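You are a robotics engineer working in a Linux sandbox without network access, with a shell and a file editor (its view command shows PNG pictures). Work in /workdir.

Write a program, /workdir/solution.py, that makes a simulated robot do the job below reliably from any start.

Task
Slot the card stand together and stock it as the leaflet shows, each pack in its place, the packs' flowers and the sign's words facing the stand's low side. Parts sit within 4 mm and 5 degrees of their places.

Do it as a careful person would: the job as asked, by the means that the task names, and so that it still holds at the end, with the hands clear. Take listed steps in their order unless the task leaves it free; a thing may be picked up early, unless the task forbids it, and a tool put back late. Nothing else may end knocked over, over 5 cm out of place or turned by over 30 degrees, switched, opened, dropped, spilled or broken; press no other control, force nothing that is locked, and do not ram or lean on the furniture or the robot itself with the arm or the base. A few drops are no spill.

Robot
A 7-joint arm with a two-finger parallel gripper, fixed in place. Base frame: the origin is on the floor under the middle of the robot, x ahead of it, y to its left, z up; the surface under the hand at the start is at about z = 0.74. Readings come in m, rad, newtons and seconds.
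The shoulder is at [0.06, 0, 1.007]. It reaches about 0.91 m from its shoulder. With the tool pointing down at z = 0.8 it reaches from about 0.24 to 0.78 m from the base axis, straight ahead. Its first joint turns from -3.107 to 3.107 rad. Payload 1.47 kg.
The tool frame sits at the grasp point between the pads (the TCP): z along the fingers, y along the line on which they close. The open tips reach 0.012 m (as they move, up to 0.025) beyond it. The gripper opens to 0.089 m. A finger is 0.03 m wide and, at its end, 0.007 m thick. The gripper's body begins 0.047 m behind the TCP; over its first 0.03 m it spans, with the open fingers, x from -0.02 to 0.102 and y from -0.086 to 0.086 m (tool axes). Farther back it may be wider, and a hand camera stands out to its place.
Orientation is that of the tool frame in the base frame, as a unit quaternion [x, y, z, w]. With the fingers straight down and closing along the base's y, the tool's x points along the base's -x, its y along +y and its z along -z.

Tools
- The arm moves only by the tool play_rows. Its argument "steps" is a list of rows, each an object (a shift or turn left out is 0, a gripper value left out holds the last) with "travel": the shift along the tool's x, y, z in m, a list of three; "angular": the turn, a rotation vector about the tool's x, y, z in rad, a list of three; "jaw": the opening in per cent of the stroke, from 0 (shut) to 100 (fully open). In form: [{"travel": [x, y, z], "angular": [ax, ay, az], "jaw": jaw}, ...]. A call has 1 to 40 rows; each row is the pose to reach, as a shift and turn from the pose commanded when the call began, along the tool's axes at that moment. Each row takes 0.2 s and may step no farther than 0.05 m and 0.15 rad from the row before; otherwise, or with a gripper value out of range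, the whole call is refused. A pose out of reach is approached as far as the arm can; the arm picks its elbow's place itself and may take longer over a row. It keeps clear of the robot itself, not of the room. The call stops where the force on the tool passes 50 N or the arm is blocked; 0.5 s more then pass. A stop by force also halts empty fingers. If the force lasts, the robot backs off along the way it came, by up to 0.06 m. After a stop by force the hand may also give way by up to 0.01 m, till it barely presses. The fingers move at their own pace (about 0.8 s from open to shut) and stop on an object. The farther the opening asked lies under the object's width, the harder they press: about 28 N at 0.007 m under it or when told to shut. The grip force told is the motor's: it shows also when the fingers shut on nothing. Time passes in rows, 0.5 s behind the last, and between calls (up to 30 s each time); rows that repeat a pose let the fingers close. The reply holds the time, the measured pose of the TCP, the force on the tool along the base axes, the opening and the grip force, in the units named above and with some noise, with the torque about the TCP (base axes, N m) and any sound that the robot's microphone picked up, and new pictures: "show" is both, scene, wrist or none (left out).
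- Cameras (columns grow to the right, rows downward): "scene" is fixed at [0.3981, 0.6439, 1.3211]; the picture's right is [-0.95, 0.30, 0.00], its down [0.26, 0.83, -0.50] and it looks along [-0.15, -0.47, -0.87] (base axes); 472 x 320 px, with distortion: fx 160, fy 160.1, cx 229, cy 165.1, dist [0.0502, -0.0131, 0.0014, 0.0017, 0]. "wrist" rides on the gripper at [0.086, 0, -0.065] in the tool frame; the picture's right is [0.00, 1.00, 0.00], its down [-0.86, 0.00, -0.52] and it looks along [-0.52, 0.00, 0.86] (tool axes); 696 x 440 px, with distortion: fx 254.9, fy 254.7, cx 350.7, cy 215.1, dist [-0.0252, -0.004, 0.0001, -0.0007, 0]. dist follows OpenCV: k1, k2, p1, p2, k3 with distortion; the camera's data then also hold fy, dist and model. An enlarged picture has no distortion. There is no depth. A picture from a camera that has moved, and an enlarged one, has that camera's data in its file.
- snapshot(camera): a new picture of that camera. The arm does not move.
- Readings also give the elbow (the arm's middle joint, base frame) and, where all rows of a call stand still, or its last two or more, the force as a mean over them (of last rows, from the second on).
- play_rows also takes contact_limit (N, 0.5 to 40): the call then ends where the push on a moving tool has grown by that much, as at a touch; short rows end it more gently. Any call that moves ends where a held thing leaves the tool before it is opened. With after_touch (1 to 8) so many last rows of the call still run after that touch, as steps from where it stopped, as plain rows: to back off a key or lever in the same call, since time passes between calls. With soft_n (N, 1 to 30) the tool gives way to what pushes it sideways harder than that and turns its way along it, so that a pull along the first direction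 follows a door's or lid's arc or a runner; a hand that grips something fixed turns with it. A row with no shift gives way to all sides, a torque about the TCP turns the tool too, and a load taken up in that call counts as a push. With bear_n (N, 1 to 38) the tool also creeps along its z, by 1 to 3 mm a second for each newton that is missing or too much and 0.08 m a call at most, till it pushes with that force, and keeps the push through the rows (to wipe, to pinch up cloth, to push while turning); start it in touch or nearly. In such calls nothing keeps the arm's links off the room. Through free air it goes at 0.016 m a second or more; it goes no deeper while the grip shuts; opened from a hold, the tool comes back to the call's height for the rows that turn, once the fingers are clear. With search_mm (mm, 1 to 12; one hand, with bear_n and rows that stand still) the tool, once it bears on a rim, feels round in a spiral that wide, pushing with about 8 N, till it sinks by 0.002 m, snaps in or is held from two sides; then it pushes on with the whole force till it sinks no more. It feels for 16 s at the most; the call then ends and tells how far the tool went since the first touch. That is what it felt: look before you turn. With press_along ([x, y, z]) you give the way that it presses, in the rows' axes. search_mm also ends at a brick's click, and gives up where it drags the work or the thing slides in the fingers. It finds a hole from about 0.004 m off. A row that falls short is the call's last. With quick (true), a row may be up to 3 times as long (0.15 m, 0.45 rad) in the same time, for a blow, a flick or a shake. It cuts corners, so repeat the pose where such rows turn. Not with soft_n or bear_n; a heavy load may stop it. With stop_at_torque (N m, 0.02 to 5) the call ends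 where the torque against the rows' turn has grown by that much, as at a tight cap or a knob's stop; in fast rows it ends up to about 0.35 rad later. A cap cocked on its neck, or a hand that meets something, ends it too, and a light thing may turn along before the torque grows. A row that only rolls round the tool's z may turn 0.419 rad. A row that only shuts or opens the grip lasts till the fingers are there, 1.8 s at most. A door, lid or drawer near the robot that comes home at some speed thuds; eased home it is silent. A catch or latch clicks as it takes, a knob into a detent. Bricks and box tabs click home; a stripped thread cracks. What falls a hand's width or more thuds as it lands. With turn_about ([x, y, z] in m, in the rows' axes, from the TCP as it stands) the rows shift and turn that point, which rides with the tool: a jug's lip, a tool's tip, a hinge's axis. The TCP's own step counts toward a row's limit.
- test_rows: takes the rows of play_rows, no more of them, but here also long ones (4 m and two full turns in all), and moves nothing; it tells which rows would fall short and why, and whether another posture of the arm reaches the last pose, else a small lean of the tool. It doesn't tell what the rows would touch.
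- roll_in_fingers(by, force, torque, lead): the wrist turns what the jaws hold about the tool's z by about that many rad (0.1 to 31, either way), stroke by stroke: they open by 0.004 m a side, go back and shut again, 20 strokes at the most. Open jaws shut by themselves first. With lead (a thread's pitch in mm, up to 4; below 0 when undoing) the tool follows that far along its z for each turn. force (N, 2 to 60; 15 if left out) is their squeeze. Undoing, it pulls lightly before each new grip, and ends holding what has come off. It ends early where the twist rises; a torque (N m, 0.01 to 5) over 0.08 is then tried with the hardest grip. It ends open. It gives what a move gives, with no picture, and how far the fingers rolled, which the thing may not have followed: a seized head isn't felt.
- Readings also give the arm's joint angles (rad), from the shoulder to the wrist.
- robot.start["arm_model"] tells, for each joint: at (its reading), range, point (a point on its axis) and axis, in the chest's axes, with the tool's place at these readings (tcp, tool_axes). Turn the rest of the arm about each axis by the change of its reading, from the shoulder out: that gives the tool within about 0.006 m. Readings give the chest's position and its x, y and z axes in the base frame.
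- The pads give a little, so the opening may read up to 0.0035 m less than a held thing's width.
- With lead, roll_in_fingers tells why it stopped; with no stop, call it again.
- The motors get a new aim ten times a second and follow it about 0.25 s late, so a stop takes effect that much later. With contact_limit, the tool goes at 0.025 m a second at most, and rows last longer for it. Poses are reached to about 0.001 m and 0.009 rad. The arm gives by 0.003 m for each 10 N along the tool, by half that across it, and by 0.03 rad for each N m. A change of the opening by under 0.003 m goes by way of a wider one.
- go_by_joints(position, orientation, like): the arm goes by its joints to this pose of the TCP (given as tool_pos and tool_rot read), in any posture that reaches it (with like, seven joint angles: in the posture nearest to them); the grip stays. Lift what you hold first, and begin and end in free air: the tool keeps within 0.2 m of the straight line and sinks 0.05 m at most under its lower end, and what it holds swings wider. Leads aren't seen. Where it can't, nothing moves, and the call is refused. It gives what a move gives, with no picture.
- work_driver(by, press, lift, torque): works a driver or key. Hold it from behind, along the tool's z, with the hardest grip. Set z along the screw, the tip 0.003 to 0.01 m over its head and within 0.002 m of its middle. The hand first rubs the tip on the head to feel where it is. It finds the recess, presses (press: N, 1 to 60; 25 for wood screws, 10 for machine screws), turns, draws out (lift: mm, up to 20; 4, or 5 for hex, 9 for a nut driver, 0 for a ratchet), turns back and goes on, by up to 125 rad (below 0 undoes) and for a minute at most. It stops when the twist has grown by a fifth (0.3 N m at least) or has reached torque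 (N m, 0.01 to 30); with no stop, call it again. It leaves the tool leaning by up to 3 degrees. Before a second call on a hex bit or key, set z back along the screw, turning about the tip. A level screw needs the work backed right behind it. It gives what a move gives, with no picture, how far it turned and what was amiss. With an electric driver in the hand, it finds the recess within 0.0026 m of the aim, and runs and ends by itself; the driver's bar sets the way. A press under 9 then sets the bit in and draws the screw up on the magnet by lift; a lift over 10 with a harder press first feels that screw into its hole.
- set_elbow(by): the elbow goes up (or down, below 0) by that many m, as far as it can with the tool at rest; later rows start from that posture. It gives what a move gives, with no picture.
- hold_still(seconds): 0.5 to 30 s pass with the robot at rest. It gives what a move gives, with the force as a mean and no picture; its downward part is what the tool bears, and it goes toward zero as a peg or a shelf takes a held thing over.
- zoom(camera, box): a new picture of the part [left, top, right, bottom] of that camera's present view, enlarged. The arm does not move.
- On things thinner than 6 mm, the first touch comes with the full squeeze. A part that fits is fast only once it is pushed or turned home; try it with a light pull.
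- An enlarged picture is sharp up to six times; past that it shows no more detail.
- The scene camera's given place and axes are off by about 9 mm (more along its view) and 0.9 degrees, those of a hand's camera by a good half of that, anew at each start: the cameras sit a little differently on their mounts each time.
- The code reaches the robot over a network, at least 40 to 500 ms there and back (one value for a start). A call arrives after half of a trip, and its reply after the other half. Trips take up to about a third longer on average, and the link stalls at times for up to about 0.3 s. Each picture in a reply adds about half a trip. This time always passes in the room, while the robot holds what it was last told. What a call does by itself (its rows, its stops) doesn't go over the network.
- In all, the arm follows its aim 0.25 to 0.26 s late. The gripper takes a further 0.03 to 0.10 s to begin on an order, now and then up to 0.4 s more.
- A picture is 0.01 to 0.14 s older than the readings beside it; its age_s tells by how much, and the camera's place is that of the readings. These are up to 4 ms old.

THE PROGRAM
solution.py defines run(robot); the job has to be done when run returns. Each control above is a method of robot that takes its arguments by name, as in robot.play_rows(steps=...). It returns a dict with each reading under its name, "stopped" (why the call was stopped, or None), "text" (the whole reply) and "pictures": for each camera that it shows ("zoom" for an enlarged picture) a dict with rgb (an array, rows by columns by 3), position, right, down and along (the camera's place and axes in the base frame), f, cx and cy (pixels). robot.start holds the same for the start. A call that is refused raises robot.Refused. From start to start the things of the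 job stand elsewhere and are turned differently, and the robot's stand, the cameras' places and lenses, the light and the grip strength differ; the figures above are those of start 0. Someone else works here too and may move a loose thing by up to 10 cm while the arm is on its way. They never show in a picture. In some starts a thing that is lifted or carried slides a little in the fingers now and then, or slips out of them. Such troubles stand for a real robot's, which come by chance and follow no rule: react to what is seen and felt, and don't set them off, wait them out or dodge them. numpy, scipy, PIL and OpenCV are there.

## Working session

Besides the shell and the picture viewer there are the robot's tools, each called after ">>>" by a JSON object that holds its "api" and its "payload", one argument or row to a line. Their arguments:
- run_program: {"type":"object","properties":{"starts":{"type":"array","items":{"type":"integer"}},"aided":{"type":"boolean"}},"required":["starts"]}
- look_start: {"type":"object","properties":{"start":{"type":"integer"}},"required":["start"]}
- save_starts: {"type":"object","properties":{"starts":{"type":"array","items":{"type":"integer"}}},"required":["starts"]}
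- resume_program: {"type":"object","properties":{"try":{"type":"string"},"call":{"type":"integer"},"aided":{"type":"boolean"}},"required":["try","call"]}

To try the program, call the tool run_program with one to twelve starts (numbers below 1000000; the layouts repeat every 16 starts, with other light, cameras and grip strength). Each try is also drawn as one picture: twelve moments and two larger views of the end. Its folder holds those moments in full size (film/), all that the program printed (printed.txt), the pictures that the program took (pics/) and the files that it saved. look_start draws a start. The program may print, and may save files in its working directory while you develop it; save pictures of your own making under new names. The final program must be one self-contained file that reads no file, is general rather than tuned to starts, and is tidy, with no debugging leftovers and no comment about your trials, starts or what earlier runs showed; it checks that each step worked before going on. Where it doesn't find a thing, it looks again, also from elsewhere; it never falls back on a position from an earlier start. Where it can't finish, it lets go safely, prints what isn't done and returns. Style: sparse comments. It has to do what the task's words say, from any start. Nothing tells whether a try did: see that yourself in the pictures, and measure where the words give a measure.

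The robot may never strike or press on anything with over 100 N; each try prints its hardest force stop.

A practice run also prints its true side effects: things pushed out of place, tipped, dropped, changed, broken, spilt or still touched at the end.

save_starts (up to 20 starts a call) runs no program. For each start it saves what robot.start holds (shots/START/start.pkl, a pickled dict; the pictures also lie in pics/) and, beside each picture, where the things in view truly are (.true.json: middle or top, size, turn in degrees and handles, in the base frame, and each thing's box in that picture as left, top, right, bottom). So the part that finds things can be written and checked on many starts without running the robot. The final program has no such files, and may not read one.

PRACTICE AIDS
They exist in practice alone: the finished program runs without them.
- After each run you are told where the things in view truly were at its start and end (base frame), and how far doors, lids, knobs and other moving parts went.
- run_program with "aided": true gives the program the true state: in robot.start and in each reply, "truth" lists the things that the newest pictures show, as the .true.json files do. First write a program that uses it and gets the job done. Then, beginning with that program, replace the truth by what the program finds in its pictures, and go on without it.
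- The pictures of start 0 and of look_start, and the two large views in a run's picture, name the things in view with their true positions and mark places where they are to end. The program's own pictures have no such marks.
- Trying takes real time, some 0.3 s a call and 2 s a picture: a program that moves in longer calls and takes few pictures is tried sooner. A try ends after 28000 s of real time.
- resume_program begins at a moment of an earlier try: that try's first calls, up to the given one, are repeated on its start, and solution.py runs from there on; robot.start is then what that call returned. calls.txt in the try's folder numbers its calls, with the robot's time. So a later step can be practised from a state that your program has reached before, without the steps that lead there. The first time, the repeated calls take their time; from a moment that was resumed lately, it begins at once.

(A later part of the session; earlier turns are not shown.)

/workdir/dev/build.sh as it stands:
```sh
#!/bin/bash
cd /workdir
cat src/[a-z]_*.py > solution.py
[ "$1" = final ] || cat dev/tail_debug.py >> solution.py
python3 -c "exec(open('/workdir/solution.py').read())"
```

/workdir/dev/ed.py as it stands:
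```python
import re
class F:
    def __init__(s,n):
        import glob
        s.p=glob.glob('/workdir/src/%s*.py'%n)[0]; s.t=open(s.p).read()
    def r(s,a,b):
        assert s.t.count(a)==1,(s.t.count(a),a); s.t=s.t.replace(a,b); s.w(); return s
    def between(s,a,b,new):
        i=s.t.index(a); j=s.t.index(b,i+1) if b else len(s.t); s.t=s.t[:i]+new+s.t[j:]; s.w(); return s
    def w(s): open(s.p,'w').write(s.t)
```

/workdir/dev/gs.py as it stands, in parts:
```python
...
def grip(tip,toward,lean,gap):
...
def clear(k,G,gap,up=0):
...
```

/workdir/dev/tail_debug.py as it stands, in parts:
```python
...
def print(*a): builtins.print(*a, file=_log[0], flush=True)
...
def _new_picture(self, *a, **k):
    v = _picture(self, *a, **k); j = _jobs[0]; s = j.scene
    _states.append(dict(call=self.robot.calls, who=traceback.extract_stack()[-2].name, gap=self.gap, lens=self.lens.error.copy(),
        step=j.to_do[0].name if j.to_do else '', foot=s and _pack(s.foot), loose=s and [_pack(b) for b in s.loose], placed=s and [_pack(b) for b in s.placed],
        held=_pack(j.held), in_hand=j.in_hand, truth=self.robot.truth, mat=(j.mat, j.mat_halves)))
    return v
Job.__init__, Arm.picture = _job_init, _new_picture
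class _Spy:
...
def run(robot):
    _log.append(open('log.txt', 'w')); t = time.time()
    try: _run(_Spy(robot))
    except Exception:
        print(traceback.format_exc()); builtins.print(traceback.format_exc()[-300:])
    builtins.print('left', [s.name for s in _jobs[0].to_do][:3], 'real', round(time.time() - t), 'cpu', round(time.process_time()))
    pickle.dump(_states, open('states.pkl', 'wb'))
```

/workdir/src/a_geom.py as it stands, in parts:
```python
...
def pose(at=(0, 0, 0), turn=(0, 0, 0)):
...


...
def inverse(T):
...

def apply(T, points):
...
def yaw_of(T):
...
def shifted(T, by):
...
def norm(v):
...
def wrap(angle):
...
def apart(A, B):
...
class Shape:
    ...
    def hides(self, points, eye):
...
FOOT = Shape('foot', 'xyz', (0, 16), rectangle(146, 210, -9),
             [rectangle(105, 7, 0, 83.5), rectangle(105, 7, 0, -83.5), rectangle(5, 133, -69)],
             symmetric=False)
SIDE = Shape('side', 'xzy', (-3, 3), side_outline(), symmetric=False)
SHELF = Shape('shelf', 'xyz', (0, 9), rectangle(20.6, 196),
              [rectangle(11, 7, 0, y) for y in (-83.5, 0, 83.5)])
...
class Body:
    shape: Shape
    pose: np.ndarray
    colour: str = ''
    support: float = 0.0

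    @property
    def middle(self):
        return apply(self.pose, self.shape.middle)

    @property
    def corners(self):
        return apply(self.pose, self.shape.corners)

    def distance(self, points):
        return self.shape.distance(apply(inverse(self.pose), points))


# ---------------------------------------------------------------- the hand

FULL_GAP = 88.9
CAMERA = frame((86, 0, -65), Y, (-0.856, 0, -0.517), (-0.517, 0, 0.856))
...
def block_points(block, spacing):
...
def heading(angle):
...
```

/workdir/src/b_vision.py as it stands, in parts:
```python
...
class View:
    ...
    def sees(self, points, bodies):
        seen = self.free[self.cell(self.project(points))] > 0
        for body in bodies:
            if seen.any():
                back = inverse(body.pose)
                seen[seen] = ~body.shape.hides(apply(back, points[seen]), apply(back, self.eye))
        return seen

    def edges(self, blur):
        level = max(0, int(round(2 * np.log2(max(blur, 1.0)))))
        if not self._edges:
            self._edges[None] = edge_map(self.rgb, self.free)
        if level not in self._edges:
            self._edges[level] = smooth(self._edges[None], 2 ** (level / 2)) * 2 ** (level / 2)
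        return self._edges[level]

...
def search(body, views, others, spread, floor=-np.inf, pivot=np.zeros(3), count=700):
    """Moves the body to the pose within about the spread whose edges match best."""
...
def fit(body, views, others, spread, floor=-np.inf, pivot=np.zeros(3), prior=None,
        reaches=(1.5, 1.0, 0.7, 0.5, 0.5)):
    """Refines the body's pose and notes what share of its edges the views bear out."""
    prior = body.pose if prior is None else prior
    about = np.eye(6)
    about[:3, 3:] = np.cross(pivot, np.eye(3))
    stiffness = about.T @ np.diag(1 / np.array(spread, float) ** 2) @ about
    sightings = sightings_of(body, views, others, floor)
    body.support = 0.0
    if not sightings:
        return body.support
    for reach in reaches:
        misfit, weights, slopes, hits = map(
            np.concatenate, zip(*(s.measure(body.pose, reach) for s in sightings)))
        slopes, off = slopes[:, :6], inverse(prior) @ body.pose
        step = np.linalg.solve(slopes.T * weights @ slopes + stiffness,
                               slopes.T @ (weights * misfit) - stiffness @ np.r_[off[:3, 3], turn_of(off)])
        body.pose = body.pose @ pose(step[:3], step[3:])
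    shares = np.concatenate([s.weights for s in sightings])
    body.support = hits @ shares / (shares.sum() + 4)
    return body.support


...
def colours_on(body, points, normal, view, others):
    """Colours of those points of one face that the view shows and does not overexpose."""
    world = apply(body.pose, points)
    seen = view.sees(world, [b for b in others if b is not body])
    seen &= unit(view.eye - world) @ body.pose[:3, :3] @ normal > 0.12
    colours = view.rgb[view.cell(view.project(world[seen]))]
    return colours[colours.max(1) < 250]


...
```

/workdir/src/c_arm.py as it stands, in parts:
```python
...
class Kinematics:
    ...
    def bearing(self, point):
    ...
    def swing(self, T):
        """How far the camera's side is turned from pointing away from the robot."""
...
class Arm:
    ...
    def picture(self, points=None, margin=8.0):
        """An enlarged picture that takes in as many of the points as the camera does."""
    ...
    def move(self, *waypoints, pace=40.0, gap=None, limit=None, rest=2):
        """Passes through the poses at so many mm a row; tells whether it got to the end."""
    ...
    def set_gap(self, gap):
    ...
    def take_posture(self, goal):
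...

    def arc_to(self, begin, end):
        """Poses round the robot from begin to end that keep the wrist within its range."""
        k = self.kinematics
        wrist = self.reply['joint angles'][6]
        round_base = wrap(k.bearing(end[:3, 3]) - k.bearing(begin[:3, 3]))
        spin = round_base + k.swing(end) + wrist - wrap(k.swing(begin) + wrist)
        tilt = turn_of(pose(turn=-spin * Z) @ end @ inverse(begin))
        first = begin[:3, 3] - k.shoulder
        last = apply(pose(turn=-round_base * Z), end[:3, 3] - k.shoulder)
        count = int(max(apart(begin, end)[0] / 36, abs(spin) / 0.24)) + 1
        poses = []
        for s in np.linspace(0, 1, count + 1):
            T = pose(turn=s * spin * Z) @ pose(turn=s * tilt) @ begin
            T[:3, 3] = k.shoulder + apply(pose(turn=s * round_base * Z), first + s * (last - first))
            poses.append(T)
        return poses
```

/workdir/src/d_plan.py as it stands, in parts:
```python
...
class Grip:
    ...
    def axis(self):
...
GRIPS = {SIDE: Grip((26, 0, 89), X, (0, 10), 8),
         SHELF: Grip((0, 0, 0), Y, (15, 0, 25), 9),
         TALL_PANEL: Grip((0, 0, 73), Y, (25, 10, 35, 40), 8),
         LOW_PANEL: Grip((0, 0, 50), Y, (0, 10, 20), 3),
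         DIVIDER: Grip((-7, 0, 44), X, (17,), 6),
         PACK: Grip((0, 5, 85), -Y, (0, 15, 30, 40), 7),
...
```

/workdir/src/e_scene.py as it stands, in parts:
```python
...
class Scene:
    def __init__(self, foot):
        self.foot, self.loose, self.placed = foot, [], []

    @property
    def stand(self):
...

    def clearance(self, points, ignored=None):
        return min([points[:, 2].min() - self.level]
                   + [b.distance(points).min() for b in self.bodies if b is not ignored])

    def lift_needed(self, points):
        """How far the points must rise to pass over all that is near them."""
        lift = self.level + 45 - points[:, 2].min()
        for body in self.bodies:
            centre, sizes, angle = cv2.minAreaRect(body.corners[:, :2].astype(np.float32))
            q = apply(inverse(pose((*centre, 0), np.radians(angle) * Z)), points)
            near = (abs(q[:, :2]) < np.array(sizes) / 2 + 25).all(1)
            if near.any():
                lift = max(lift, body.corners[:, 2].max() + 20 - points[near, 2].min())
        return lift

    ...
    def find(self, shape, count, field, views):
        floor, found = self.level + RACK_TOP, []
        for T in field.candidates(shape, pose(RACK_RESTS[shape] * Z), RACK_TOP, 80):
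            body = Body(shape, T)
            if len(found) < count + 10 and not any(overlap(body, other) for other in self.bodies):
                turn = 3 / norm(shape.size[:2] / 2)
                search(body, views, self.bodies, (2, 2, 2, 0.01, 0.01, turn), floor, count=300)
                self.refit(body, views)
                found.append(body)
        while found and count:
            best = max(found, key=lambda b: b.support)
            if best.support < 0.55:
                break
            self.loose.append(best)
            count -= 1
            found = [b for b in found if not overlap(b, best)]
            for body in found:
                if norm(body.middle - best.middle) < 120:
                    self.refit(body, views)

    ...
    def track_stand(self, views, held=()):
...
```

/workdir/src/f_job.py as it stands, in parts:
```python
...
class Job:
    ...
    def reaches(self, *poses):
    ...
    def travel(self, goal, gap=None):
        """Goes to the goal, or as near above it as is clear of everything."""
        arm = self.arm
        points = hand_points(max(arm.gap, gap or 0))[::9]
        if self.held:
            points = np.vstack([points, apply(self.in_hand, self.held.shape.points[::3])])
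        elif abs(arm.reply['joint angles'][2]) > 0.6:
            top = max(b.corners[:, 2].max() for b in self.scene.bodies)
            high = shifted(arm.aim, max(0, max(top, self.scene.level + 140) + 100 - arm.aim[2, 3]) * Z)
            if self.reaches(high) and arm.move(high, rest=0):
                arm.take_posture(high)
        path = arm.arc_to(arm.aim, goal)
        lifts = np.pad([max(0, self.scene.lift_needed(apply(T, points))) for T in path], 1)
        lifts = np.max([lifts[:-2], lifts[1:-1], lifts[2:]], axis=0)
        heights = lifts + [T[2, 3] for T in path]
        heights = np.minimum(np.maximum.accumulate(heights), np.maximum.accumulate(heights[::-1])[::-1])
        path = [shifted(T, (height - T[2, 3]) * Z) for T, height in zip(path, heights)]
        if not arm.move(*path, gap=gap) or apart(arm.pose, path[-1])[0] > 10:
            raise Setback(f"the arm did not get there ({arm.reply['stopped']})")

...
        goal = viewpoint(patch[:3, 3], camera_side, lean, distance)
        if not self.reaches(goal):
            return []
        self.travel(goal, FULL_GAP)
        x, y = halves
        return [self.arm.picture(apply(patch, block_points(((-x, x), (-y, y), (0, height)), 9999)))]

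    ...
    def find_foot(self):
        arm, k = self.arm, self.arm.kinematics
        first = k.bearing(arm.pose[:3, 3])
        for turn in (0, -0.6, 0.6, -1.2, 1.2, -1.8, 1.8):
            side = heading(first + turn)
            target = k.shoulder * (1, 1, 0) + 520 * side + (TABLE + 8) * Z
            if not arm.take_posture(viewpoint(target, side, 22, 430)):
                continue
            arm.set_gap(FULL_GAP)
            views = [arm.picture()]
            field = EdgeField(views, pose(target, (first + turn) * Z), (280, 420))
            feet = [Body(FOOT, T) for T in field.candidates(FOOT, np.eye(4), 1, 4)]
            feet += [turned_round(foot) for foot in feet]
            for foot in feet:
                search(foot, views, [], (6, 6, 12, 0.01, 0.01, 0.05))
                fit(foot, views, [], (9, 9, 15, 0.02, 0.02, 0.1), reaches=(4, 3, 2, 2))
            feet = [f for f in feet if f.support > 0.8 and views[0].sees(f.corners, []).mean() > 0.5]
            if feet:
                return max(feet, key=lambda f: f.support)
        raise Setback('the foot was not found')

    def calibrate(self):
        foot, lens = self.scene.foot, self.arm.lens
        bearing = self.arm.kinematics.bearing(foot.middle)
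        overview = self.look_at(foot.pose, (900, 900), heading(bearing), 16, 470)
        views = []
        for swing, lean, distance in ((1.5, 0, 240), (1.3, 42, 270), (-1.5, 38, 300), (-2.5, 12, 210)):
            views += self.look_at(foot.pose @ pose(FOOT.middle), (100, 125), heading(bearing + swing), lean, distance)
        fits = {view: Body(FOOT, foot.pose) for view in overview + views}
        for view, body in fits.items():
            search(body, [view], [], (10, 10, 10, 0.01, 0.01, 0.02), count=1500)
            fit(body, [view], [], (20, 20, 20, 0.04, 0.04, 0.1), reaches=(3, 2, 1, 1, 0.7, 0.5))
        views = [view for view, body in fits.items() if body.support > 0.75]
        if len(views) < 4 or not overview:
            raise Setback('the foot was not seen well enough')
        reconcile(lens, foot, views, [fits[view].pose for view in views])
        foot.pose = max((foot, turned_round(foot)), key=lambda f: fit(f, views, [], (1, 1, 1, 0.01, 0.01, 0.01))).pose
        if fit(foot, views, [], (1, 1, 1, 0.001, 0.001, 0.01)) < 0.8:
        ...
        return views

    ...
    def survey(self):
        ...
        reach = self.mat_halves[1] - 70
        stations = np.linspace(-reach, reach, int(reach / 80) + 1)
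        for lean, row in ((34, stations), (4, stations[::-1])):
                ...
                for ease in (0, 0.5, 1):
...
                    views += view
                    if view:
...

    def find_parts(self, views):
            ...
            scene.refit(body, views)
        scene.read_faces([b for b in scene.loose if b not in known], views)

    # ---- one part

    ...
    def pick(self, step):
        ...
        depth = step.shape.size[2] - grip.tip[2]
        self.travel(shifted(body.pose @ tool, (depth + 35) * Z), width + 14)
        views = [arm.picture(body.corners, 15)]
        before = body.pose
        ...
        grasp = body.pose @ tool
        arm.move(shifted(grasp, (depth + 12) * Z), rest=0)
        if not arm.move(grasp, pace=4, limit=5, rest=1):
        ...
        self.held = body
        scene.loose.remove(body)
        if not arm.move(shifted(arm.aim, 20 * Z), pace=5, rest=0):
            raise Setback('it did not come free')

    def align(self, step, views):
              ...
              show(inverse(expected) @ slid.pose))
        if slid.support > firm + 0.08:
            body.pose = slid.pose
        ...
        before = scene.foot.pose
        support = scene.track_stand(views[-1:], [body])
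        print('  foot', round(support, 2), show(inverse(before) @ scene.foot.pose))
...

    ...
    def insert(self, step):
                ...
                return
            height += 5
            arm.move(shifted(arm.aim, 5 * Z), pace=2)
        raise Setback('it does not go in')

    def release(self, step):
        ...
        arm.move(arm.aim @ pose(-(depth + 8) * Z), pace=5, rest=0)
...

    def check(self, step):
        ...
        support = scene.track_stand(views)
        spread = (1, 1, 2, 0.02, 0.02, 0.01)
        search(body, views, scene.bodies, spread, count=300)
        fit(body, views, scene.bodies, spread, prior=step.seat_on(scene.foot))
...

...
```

```bash
cd /workdir && python3 - <<'EOF'
exec(open('/workdir/dev/ed.py').read())
b=F('b')
b.r("(shares.sum() + 4)","(shares.sum() + 2 * len(views) + 2)")
b.r("@ normal > 0.12","@ normal > 0.2")
d=F('d')
d.between("HUES =","TIERS","HUES = {'pink': -10, 'green': 80, 'yellow': 49, 'blue': -150, 'purple': -68, 'orange': 33}\n")
c=F('c')
c.between("    def arc_to",None,'''    def arc_to(self, end, up):
        """Poses round the robot that keep the wrist in its range and this tool axis near upright."""
        k, begin = self.kinematics, self.aim
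        tilts = [Rotation.align_vectors(T[:3, :3] @ up, Z)[0].as_rotvec() for T in (begin, end)]
        upright, last_upright = (pose(turn=-tilt) @ T for tilt, T in zip(tilts, (begin, end)))
        wrist = self.reply['joint angles'][6]
        round_base = wrap(k.bearing(end[:3, 3]) - k.bearing(begin[:3, 3]))
        spin = round_base + k.swing(end) + wrist - wrap(k.swing(begin) + wrist)
        spin += wrap(yaw_of(last_upright @ inverse(upright)) - spin)
        first = begin[:3, 3] - k.shoulder
        last = apply(pose(turn=-round_base * Z), end[:3, 3] - k.shoulder)
        count = int(max(apart(begin, end)[0] / 36, abs(spin) / 0.24)) + 1
        poses = []
        for s in np.linspace(0, 1, count + 1):
            T = pose(turn=(1 - s) * tilts[0] + s * tilts[1]) @ pose(turn=s * spin * Z) @ upright
            T[:3, 3] = k.shoulder + apply(pose(turn=s * round_base * Z), first + s * (last - first))
            poses.append(T)
        return poses
''')
e=F('e')
e.r("best.support < 0.55","best.support < 0.68")
e.r('''self.loose, self.placed = foot, [], []
''','''self.loose, self.placed = foot, [], []
        self.surveyed = False
''')
e.r("lift = self.level + 45 - points","lift = self.level + (45 if self.surveyed else SIDE.size[2] + 25) - points")
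e.r('''    def clearance(''','''    @property
    def top(self):
        return max([self.level + SIDE.size[2]] + [b.corners[:, 2].max() for b in self.bodies])

    def clearance(''')
f=F('f')
f.between("        elif abs(arm.reply['joint","        lifts = np.pad","        path = arm.arc_to(goal, self.in_hand[:3, 2] if self.held else -Z)\n")
f.r("arm.move(*path, gap=gap)","arm.move(*path, gap=gap, rest=3)")
f.r('''        self.travel(goal, FULL_GAP)
''','''        arm = self.arm
        if abs(arm.reply['joint angles'][2]) > 0.8 or apart(arm.aim, goal)[1] > 0.7:
            above, there = (shifted(T, max(0, self.scene.top + 95 - T[2, 3]) * Z) for T in (arm.aim, goal))
            if arm.move(above, rest=0):
                arm.take_posture(there)
        self.travel(goal, FULL_GAP)
''')
f.r("((1.5, 0, 240), (1.3, 42, 270), (-1.5, 38, 300), (-2.5, 12, 210))","((1.5, 0, 250), (1.4, 42, 320), (-1.5, 38, 310), (-2.5, 12, 260))")
f.r('''not in known], views)
''','''not in known], views)
        scene.surveyed = True
''')
f.r('''        self.travel(shifted(body.pose @ tool, (depth + 35) * Z), width + 14)
''','''        above = shifted(body.pose @ tool, (depth + 55) * Z)
        options = [T for T in (above @ pose(-50 * Y), above @ pose(50 * Y)) if self.reaches(T)] or [above]
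        self.travel(max(options, key=lambda T: scene.share_seen(body, (T @ CAMERA)[:3, 3])), width + 14)
''')
f.r("arm.move(shifted(grasp, (depth + 12) * Z), rest=0)","self.travel(shifted(grasp, (depth + 12) * Z))")
f.r('''        scene.loose.remove(body)
''','''        scene.loose.remove(body)
        arm.picture(body.corners, 15)
''')
f.r("if slid.support > firm + 0.08:","if slid.support > firm + 0.08 and body.shape is SHELF:")
f.r("scene.track_stand(views[-1:], [body])","scene.track_stand(views, [body])")
f.r('''            height += 5
''','''            height += 5
            views.clear()
''')
f.r('''        arm.move(shifted(arm.aim, 50 * Z))
''','')
f.r('''        arm.set_gap(FULL_GAP)
        views = [arm.picture(np.vstack([b.corners for b in scene.stand]))]
''','''        grip, foot = GRIPS[step.shape], scene.foot.pose
        aside = -130 * X if grip.axis[0] else -130 * np.copysign(1, step.seat[1]) * Y
        views = self.look_at(body.pose @ pose(step.shape.middle + aside), foot[:3, :3] @ grip.camera_side, 10, 200,
                             np.vstack([b.corners for b in scene.stand]))
''')
f.r("def look_at(self, patch, halves, camera_side, lean, distance, height=20):","def look_at(self, patch, camera_side, lean, distance, points=None):")
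f.r('''        x, y = halves
        return [self.arm.picture(apply(patch, block_points(((-x, x), (-y, y), (0, height)), 9999)))]''','''        return [arm.picture(points)]''')
f.r("self.look_at(foot.pose, (900, 900), heading(bearing), 16, 470)","self.look_at(foot.pose, heading(bearing), 16, 470)")
f.r("(100, 125), heading(bearing + swing), lean, distance)","heading(bearing + swing), lean, distance,\n                                  apply(foot.pose, FOOT.corners * 1.3))")
f.r('''                    view = self.look_at(self.mat @ pose(y * Y), (self.mat_halves[0] + 5, 170), self.mat[:3, 0],
                                        lean + ease * (19 - lean), 370, 110)
''','''                    patch = self.mat @ pose(y * Y)
                    view = self.look_at(patch, patch[:3, 0], lean + ease * (19 - lean), 370, apply(patch, box))
''')
f.r('''        stations =''','''        box = block_points(((-self.mat_halves[0], self.mat_halves[0]), (-170, 170), (0, 110)), 9999)
        stations =''')
f.r("spread = (1, 1, 2, 0.02, 0.02, 0.01)","spread = (1.5, 1.5, 3, 0.03, 0.03, 0.01)")
f.r("search(body, views, scene.bodies, spread, count=300)","search(body, views, scene.bodies, spread)")
t=open('/workdir/dev/tail_debug.py').read()
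t=t.replace("    return v\n",'''    if j.held and self.robot.truth:
        m = apply(v.tool @ j.in_hand, j.held.shape.middle)
        t = min(self.robot.truth, key=lambda t: norm(np.array(t['centre']) * 1000 - m))
        print('    TRUE', t['name'], (np.array(t['centre']) * 1000 - m + np.mean(self.biases, 0)[:3]) @ (v.tool @ j.in_hand)[:3, :3], t.get('tilt'))
    return v
''')
t=t.replace("builtins.print(traceback.format_exc()[-300:])","builtins.print(traceback.format_exc().split('\\n')[-2])")
open('/workdir/dev/tail_debug.py','w').write(t)
e=F('e')
e.r('''    def lift_needed''','''    def share_seen(self, body, eye):
        return in_sight(apply(body.pose, body.shape.points), eye, self.bodies).mean()

    def lift_needed''')
b=F('b')
b.between("        for body in bodies:\n            if seen.any()","    def edges",'''        seen[seen] = in_sight(points[seen], self.eye, bodies)
        return seen

''')
a=F('a')
a.r('''

# ---------------------------------------------------------------- the hand''','''

def in_sight(points, eye, bodies):
    seen = np.ones(len(points), bool)
    for body in bodies:
        if seen.any():
            back = inverse(body.pose)
            seen[seen] = ~body.shape.hides(apply(back, points[seen]), apply(back, eye))
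    return seen


# ---------------------------------------------------------------- the hand''')
EOF
dev/build.sh
```

```text
(no output)
```

>>> {"api": "run_program", "payload": {
  "starts": [0,6,10,3],
  "aided": true
}}

```text
start 0: the program ran to its end; ended at 431 s after 223 calls; force stops 0; side effects: none; picture: runs/011_start0/film.png
truly, at the start (base frame, m): stepped side middle [0.571, 0.313, 0.819], turned 45.0 degrees; stepped side middle [0.603, 0.281, 0.819], turned -135.0 degrees; low panel middle [0.226, 0.58, 0.782], turned -45.0 degrees; tall panel middle [0.252, 0.606, 0.797], turned -45.0 degrees; tall panel middle [0.279, 0.632, 0.797], turned -45.0 degrees; tall panel middle [0.305, 0.658, 0.797], turned -45.0 degrees; stand shelf middle [0.189, 0.542, 0.761], turned -44.0 degrees; divider middle [0.429, 0.174, 0.782], turned 45.0 degrees; stand shelf middle [0.156, 0.51, 0.761], turned -47.0 degrees; divider middle [0.46, 0.142, 0.782], turned 45.0 degrees; stand shelf middle [0.124, 0.477, 0.761], turned -44.0 degrees; divider middle [0.492, 0.11, 0.782], turned 45.0 degrees; pink card pack middle [0.721, 0.159, 0.804], turned -45.0 degrees; green card pack middle [0.692, 0.265, 0.804], turned -45.0 degrees; yellow card pack middle [0.682, 0.12, 0.804], turned -45.0 degrees; blue card pack middle [0.759, 0.198, 0.804], turned -45.0 degrees
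truly, at the end (base frame, m): stepped side middle [0.355, 0.432, 0.82], turned 45.0 degrees; stepped side middle [0.474, 0.313, 0.82], turned 45.0 degrees; low panel middle [0.387, 0.345, 0.801], turned -45.0 degrees; tall panel middle [0.405, 0.364, 0.816], turned -45.0 degrees; tall panel middle [0.423, 0.382, 0.846], turned -45.0 degrees; tall panel middle [0.442, 0.4, 0.876], turned -45.0 degrees; stand shelf middle [0.433, 0.391, 0.859], turned -45.0 degrees; divider middle [0.429, 0.174, 0.782], turned 45.0 degrees; stand shelf middle [0.414, 0.372, 0.829], turned -45.0 degrees; divider middle [0.46, 0.142, 0.782], turned 45.0 degrees; stand shelf middle [0.396, 0.355, 0.799], turned -45.0 degrees; divider middle [0.397, 0.355, 0.824], turned 45.0 degrees; pink card pack middle [0.721, 0.159, 0.804], turned -45.0 degrees; green card pack middle [0.692, 0.265, 0.804], turned -45.0 degrees; yellow card pack middle [0.682, 0.12, 0.804], turned -45.0 degrees; blue card pack middle [0.759, 0.198, 0.804], turned -45.0 degrees
<run_path>.Setback: it is out of reach
left ['middle divider', 'back divider', 'pink pack'] real 461 cpu 26

start 6: the program ran to its end; ended at 411 s after 218 calls; force stops 0; side effects: none; picture: runs/011_start6/film.png
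truly, at the start (base frame, m): stepped side middle [0.571, 0.384, 0.819], turned 45.0 degrees; stepped side middle [0.603, 0.351, 0.819], turned -135.0 degrees; low panel middle [0.226, 0.651, 0.782], turned -45.0 degrees; tall panel middle [0.252, 0.677, 0.797], turned -45.0 degrees; tall panel middle [0.279, 0.703, 0.797], turned -45.0 degrees; tall panel middle [0.305, 0.729, 0.797], turned -45.0 degrees; stand shelf middle [0.189, 0.613, 0.761], turned -44.0 degrees; divider middle [0.429, 0.245, 0.782], turned 45.0 degrees; stand shelf middle [0.156, 0.581, 0.761], turned -47.0 degrees; divider middle [0.46, 0.213, 0.782], turned 45.0 degrees; stand shelf middle [0.124, 0.548, 0.761], turned -44.0 degrees; divider middle [0.492, 0.181, 0.782], turned 45.0 degrees; pink card pack middle [0.721, 0.23, 0.804], turned -45.0 degrees; green card pack middle [0.692, 0.336, 0.804], turned -45.0 degrees; yellow card pack middle [0.682, 0.191, 0.804], turned -45.0 degrees; blue card pack middle [0.759, 0.269, 0.804], turned -45.0 degrees
truly, at the end (base frame, m): stepped side middle [0.355, 0.503, 0.82], turned 45.0 degrees; stepped side middle [0.475, 0.385, 0.82], turned 45.0 degrees; low panel middle [0.388, 0.416, 0.801], turned -45.0 degrees; tall panel middle [0.406, 0.435, 0.816], turned -45.0 degrees; tall panel middle [0.424, 0.453, 0.846], turned -45.0 degrees; tall panel middle [0.442, 0.472, 0.876], turned -45.0 degrees; stand shelf middle [0.434, 0.463, 0.859], turned -45.0 degrees; divider middle [0.429, 0.245, 0.782], turned 45.0 degrees; stand shelf middle [0.415, 0.444, 0.829], turned -45.0 degrees; divider middle [0.46, 0.213, 0.782], turned 45.0 degrees; stand shelf middle [0.397, 0.426, 0.799], turned -45.0 degrees; divider middle [0.492, 0.181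, 0.782], turned 45.0 degrees; pink card pack middle [0.721, 0.23, 0.804], turned -45.0 degrees; green card pack middle [0.692, 0.336, 0.804], turned -45.0 degrees; yellow card pack middle [0.682, 0.191, 0.804], turned -45.0 degrees; blue card pack middle [0.759, 0.269, 0.804], turned -45.0 degrees
<run_path>.Setback: it is out of reach
left ['front divider', 'middle divider', 'back divider'] real 454 cpu 27

start 10: the program ran to its end; ended at 57 s after 30 calls; force stops 0; side effects: none; picture: runs/011_start10/film.png
truly, at the start (base frame, m): stepped side middle [0.525, -0.232, 0.819], turned 0.0 degrees; stepped side middle [0.525, -0.278, 0.819], turned 180.0 degrees; low panel middle [0.47, 0.2, 0.782], turned -90.0 degrees; tall panel middle [0.507, 0.2, 0.797], turned -90.0 degrees; tall panel middle [0.544, 0.2, 0.797], turned -90.0 degrees; tall panel middle [0.581, 0.2, 0.797], turned -90.0 degrees; stand shelf middle [0.417, 0.2, 0.761], turned -89.0 degrees; divider middle [0.326, -0.23, 0.782], turned 0.0 degrees; stand shelf middle [0.371, 0.2, 0.761], turned -92.0 degrees; divider middle [0.326, -0.275, 0.782], turned 0.0 degrees; stand shelf middle [0.325, 0.2, 0.761], turned -89.0 degrees; divider middle [0.326, -0.32, 0.782], turned 0.0 degrees; pink card pack middle [0.522, -0.447, 0.804], turned -90.0 degrees; green card pack middle [0.577, -0.352, 0.804], turned -90.0 degrees; yellow card pack middle [0.467, -0.447, 0.804], turned -90.0 degrees; blue card pack middle [0.577, -0.447, 0.804], turned -90.0 degrees
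truly, at the end (base frame, m): stepped side middle [0.525, -0.232, 0.819], turned 0.0 degrees; stepped side middle [0.525, -0.278, 0.819], turned 180.0 degrees; low panel middle [0.47, 0.2, 0.782], turned -90.0 degrees; tall panel middle [0.507, 0.2, 0.797], turned -90.0 degrees; tall panel middle [0.544, 0.2, 0.797], turned -90.0 degrees; tall panel middle [0.581, 0.2, 0.797], turned -90.0 degrees; stand shelf middle [0.417, 0.2, 0.761], turned -89.0 degrees; divider middle [0.326, -0.23, 0.782], turned 0.0 degrees; stand shelf middle [0.371, 0.2, 0.761], turned -92.0 degrees; divider middle [0.326, -0.275, 0.782], turned 0.0 degrees; stand shelf middle [0.325, 0.2, 0.761], turned -89.0 degrees; divider middle [0.326, -0.32, 0.782], turned 0.0 degrees; pink card pack middle [0.522, -0.447, 0.804], turned -90.0 degrees; green card pack middle [0.577, -0.352, 0.804], turned -90.0 degrees; yellow card pack middle [0.467, -0.447, 0.804], turned -90.0 degrees; blue card pack middle [0.577, -0.447, 0.804], turned -90.0 degrees
<run_path>.Setback: the arm did not get there (None)
left ['left side', 'right side', 'front shelf'] real 47 cpu 3

start 3: the program ran to its end; ended at 328 s after 163 calls; force stops 0; side effects: card stand panel2 is still touched; picture: runs/011_start3/film.png
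truly, at the start (base frame, m): stepped side middle [0.535, 0.349, 0.819], turned 45.0 degrees; stepped side middle [0.568, 0.316, 0.819], turned -135.0 degrees; low panel middle [0.191, 0.615, 0.782], turned -45.0 degrees; tall panel middle [0.217, 0.641, 0.797], turned -45.0 degrees; tall panel middle [0.243, 0.668, 0.797], turned -45.0 degrees; tall panel middle [0.269, 0.694, 0.797], turned -45.0 degrees; stand shelf middle [0.153, 0.578, 0.761], turned -44.0 degrees; divider middle [0.393, 0.209, 0.782], turned 45.0 degrees; stand shelf middle [0.121, 0.545, 0.761], turned -47.0 degrees; divider middle [0.425, 0.177, 0.782], turned 45.0 degrees; stand shelf middle [0.088, 0.513, 0.761], turned -44.0 degrees; divider middle [0.457, 0.146, 0.782], turned 45.0 degrees; pink card pack middle [0.685, 0.194, 0.804], turned -45.0 degrees; green card pack middle [0.657, 0.301, 0.804], turned -45.0 degrees; yellow card pack middle [0.646, 0.156, 0.804], turned -45.0 degrees; blue card pack middle [0.724, 0.233, 0.804], turned -45.0 degrees
truly, at the end (base frame, m): stepped side middle [0.321, 0.468, 0.82], turned 45.0 degrees; stepped side middle [0.44, 0.349, 0.82], turned 45.0 degrees; low panel middle [0.191, 0.615, 0.782], turned -45.0 degrees; tall panel middle [0.371, 0.399, 0.816], turned -45.0 degrees; tall panel middle [0.389, 0.417, 0.879], turned -45.0 degrees; tall panel middle [0.269, 0.694, 0.797], turned -45.0 degrees; stand shelf middle [0.399, 0.427, 0.859], turned -45.0 degrees; divider middle [0.393, 0.209, 0.782], turned 45.0 degrees; stand shelf middle [0.38, 0.409, 0.829], turned -45.0 degrees; divider middle [0.425, 0.177, 0.782], turned 45.0 degrees; stand shelf middle [0.361, 0.39, 0.799], turned -45.0 degrees; divider middle [0.457, 0.146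, 0.782], turned 45.0 degrees; pink card pack middle [0.685, 0.194, 0.804], turned -45.0 degrees; green card pack middle [0.657, 0.301, 0.804], turned -45.0 degrees; yellow card pack middle [0.646, 0.156, 0.804], turned -45.0 degrees; blue card pack middle [0.724, 0.233, 0.804], turned -45.0 degrees
<run_path>.Setback: it met something on its way in
left ['middle tall panel', 'back tall panel', 'low panel'] real 335 cpu 25
```

```bash
cd /workdir; grep -v '^    [^T]' runs/011_start0/log.txt | sed -n '/^left side/,$p' | head -120 | cut -c1-150
```

```text
left side 64.5 [0.559, 0.454, -0.541, 1.302, 0.278, 1.396, -0.759]
  look 0.98 [-0.03  0.01 -0.07] [-0.06 -0.03 -0.07]
  gap 6.1000000000000005 [0.7 0.5 0.4] [ 0.33 -0.17  0.14] [-0.1  -0.02  0.03]
    TRUE stepped side [-0.32 -0.01  0.13] 0
    TRUE stepped side [ 0.35 -0.17 -0.78] 0
  held 0.88 [-0.45 -0.01  0.03] [-0.07  0.11  0.02] | slid 0.88 [ 9.59  0.15 -2.26] [ 0.01 -4.75  0.04]
  foot 0.97 [-0.35 -0.04 -0.2 ] [ 0.   -0.04  0.05]
    TRUE stepped side [ 0.97  0.17 -0.92] 0
  held 0.84 [-0.25 -0.12 -0.03] [-0.06  0.08 -0.02] | slid 0.84 [-0.32 -0.13 -0.13] [-0.07  0.06 -0.02]
  foot 0.97 [-0.03 -0.06  0.02] [-0.03 -0.04 -0.  ]
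  down [-0.12  0.67  0.42] [ 0.21  0.09 -0.02] [-1.2 -0.6  5.2] None
  foot 0.96 [ 0.32  0.14 -0.05] [ 0.02 -0.01 -0.04]
  seated 0.97 [-0.16  0.31  0.59] [ 0.04 -0.    0.12]
right side 113.7 [1.155, -0.119, -0.436, 2.299, -0.059, 0.775, -0.03]
  look 0.98 [ 0.72 -0.08 -0.1 ] [-0.17 -0.43 -0.04]
  gap 6.0 [-0.2  0.4  0.1] [ 0.16 -0.24  0.28] [-0.14  0.13 -0.04]
    TRUE stepped side [-1.19 -0.1   0.51] 0
    TRUE stepped side [-1.18  0.36 -1.09] 0
  held 0.73 [-0.11 -0.16  0.28] [-0.13 -0.1   0.07] | slid 0.84 [ 8.77 -0.38 -2.28] [-0.33 -4.88  0.  ]
  foot 0.96 [-0.18  0.12  0.14] [ 0.01 -0.    0.01]
    TRUE stepped side [-0.97  0.34 -0.85] 0
  held 0.85 [-0.18 -0.33 -0.02] [-0.11 -0.09  0.16] | slid 0.87 [ 2.93 -0.11 -1.5 ] [ 0.02 -2.02  0.2 ]
  foot 0.97 [-0.01 -0.03 -0.1 ] [ 0.   -0.01 -0.02]
  down [ 0.52 -0.13  0.64] [-0.03 -0.07 -0.1 ] [-1.4 -1.9  7.3] None
  foot 0.96 [-0.37 -0.12 -0.03] [ 0.01 -0.   -0.17]
  seated 0.98 [-0.39 -0.52  0.44] [-0.32  0.01 -0.29]
front shelf 154.0 [1.042, -0.099, -0.12, 2.286, -0.049, 0.782, 0.168]
  look 0.95 [ 0.28 -0.34 -0.02] [-0.01  0.   -0.17]
  gap 20.6 [-0.4 -0.4  0.3] [0.13 0.77 0.27] [ 0.2   0.15 -0.11]
    TRUE stand shelf [0.31 0.36 0.88] 0
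    TRUE stand shelf [-0.08  0.03  0.39] 1
  held 0.95 [ 0.02 -0.19 -0.08] [ 0.14 -0.03 -0.12] | slid 0.95 [-0.   -0.61  0.12] [ 0.46 -0.04 -0.1 ]
  foot 0.96 [ 0.28  0.2  -0.2 ] [ 0.    0.   -0.03]
    TRUE stand shelf [0.37 0.71 0.31] 0
  held 0.95 [-0.05 -0.03  0.1 ] [0.05 0.01 0.05] | slid 0.95 [-0.07 -0.33  0.47] [0.39 0.01 0.05]
  foot 0.93 [-0.18 -0.2  -0.14] [ 0.01  0.01 -0.  ]
  down [ 0.   -0.19 -0.11] [0.11 0.18 0.17] [-1.  -1.2  4.1] None
  foot 0.97 [0.29 0.06 0.36] [ 0.01  0.01 -0.1 ]
  seated 0.95 [-0.09 -0.06 -0.36] [ 0.03 -0.56  0.16]
middle shelf 188.9 [0.873, -0.297, -0.279, 2.482, 0.115, 0.981, -1.806]
  look 0.94 [-0.1  -0.37 -0.02] [-0.01  0.   -0.16]
  gap 20.6 [ 0.2 -0.4  1.3] [ 0.28 -0.14  0.12] [ 0.03 -0.03  0.2 ]
    TRUE stand shelf [0.42 0.59 0.8 ] 0
    TRUE stand shelf [-0.08  0.39  0.16] 0
  held 0.94 [-0.03 -0.1  -0.15] [ 0.12 -0.06  0.11] | slid 0.94 [-0.03 -0.02 -0.37] [ 0.04 -0.09  0.12]
  foot 0.95 [-0.27  0.09 -0.18] [ 0.   -0.    0.16]
    TRUE stand shelf [-0.12  0.03  0.65] 0
  held 0.94 [ 0.02 -0.13 -0.16] [ 0.03 -0.1  -0.09] | slid 0.94 [ 0.02 -0.1  -0.24] [-0.01 -0.12 -0.09]
  foot 0.94 [-0.05  0.01 -0.11] [0.01 0.   0.  ]
  down [ 1.14  0.01 -0.69] [-0.18 -0.23 -0.03] [-2.6 -2.2  5.2] None
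  foot 0.96 [0.23 0.18 0.14] [ 0.01  0.02 -0.13]
  seated 0.91 [ 0.74  0.54 -0.1 ] [-0.2  -0.58 -0.25]
back shelf 222.1 [0.799, -0.237, -0.194, 2.346, 0.147, 1.061, -1.813]
  look 0.93 [-0.22 -0.6  -0.01] [-0.   -0.   -0.14]
  gap 20.6 [-0.1  0.4  0.6] [-0.32 -0.04  0.03] [ 0.08  0.08 -0.19]
    TRUE stand shelf [-0.06  0.47  0.63] 0
    TRUE stand shelf [-0.32  0.57  0.24] 1
  held 0.94 [-0.01  0.02 -0.14] [ 0.06 -0.01  0.15] | slid 0.94 [ 0.    0.21 -0.37] [-0.15 -0.01  0.14]
  foot 0.96 [-0.04 -0.25 -0.13] [ 0.   -0.    0.21]
    TRUE stand shelf [0.34 0.52 0.04] 0
  held 0.93 [-0.06 -0.08 -0.13] [ 0.04  0.04 -0.03] | slid 0.93 [-0.08 -0.14 -0.13] [ 0.13  0.04 -0.03]
  foot 0.95 [-0.04  0.02 -0.13] [ 0.01 -0.   -0.01]
  down [ 0.12  0.11 -0.6 ] [-0.11  0.26  0.26] [-1.7 -1.1  4.8] None
  foot 0.96 [0.11 0.39 0.  ] [ 0.01  0.02 -0.14]
  seated 0.96 [ 0.86  0.05 -1.09] [-0.38 -0.81 -0.18]
front tall panel 255.4 [0.717, -0.18, -0.11, 2.206, 0.168, 1.148, -1.815]
  look 0.96 [-0.24 -0.24 -0.01] [ 0.07  0.07 -0.07]
  gap 4.1000000000000005 [0.5 0.2 0.5] [-0.03 -0.01  0.93] [-0.12  0.06  0.3 ]
    TRUE tall panel [ 0.25  0.71 -0.86] 0
    TRUE tall panel [ 0.51  0.14 -1.28] 0
  held 0.9 [-0.03 -0.5  -0.16] [-0.16 -0.05 -0.07] | slid 0.83 [-0.03 -3.95 -1.06] [ 1.6  -0.05 -0.04]
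  foot 0.96 [-0.17  0.31 -0.2 ] [ 0.01 -0.    0.09]
    TRUE tall panel [-0.05  0.77 -1.12] 0
  held 0.94 [ 0.04 -0.09 -0.04] [-0.02 -0.04  0.05] | slid 0.94 [ 0.05  0.94 -0.63] [ 1.22 -0.05  0.07]
  foot 0.96 [ 0.   -0.16 -0.18] [ 0.01 -0.    0.04]
  down [ 0.32 -0.08  1.61] [-0.15  0.1   0.04] [-0.6 -3.1  7.2] None
    TRUE tall panel [ 0.29  0.48 -0.67] 0
  held 0.94 [ 0.05 -0.04 -0.01] [ 0.    0.04 -0.01] | slid 0.94 [0.04 0.25 0.68] [1.24 0.03 0.01]
  foot 0.91 [-0.08 -0.11  0.04] [-0.  0. -0.]
  down [0.21 0.02 1.37] [-0.01  0.07  0.01] [-0.5 -3.4  6.9] None
  foot 0.95 [0.25 0.27 0.19] [-0.    0.01 -0.18]
  seated 0.97 [-0.93  0.08  1.17] [0.04 0.29 0.08]
middle tall panel 295.9 [0.632, -0.269, -0.04, 2.428, 0.194, 1.018, -1.862]
  look 0.96 [-0.36 -0.32 -0.01] [ 0.07  0.06 -0.02]
  gap 3.8 [ 0.8  0.1 -0.4] [ 0.32  0.25 -0.15] [ 0.33  0.19 -0.18]
    TRUE tall panel [ 0.07  0.71 -0.86] 0
    TRUE tall panel [ 0.35 -0.05 -0.8 ] 0
  held 0.91 [-0.03 -0.23 -0.07] [-0.07 -0.05 -0.04] | slid 0.89 [-0.28 -2.77 -0.66] [-0.15  0.11 -0.06]
  foot 0.94 [-0.32  0.05 -0.12] [ 0.  -0.   0.1]
    TRUE tall panel [ 0.63  0.19 -1.54] 0
  held 0.94 [ 0.03 -0.26 -0.07] [-0.07 -0.    0.02] | slid 0.9 [-0.28 -2.58  1.17] [1.45 0.2  0.06]
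  foot 0.95 [ 0.01  0.15 -0.07] [ 0.01 -0.    0.03]
  down [ 0.42 -0.71  1.34] [-0.07 -0.03  0.03] [-1.4  0.4  6.6] None
  foot 0.95 [0.33 0.02 0.24] [-0.    0.01 -0.07]
  seated 0.97 [-0.56  0.2   0.91] [0.11 0.13 0.12]
back tall panel 331.6 [0.529, -0.215, 0.066, 2.283, 0.211, 1.112, -1.85]
  look 0.96 [-0.39 -0.19 -0.01] [ 0.07  0.07 -0.09]
  gap 4.1000000000000005 [0.  0.  0.3] [-0.69  0.14  0.73] [ 0.07  0.16 -0.04]
    TRUE tall panel [ 0.23 -0.11 -0.65] 0
    TRUE tall panel [-0.15  0.6  -0.94] 0
  held 0.93 [-0.05 -0.5  -0.16] [-0.17 -0.02 -0.07] | slid 0.93 [-0.21  0.17  0.2 ] [ 1.68  0.08 -0.06]
  foot 0.96 [-0.39  0.   -0.02] [ 0.   -0.    0.16]
    TRUE tall panel [-0.04  0.94 -1.49] 0
  held 0.94 [ 0.02 -0.12 -0.04] [-0.02 -0.02  0.02] | slid 0.94 [ 0.03  0.63 -0.1 ] [ 1.27 -0.02  0.04]
  foot 0.96 [ 0.07 -0.16 -0.08] [ 0.   -0.   -0.01]
  down [ 0.48 -0.6   1.15] [-0.34 -0.14 -0.06] [-0.7 -1.   6.3] None
  foot 0.93 [0.65 0.34 0.13] [-0.   0.  -0.1]
  seated 0.96 [-0.92  0.06  0.79] [0.24 0.26 0.15]
low panel 363.4 [0.394, -0.15, 0.197, 2.129, 0.223, 1.199, -1.845]
  look 0.96 [ 0.17 -0.02  0.01] [ 0.02  0.02 -0.06]
  gap 3.9 [-0.4 -0.2  0.8] [0.69 0.27 0.73] [-0.01  0.13  0.08]
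    TRUE low panel [-0.17  0.55  0.31] 0
    TRUE low panel [ 0.06 -0.21 -0.32] 2
  held 0.92 [-0.02 -0.28 -0.02] [-0.02 -0.02  0.01] | slid 0.94 [-0.03  0.03  1.05] [ 0.76 -0.02  0.03]
  foot 0.94 [-0.04 -0.41  0.05] [-0.    0.   -0.09]
    TRUE low panel [0.04 0.29 0.19] 2
  held 0.94 [-0.04 -0.02  0.02] [ 0.01 -0.01 -0.04] | slid 0.94 [-0.05  0.07  0.22] [ 0.14 -0.01 -0.04]
  foot 0.94 [-0.18 -0.1   0.1 ] [-0.    0.01  0.05]
  down [ 0.85  0.54 10.08] [ 0.3  -2.34  0.18] [ 0.3  0.2 -0.7] None
  foot 0.95 [0.07 0.1  0.14] [-0.    0.01 -0.07]
```

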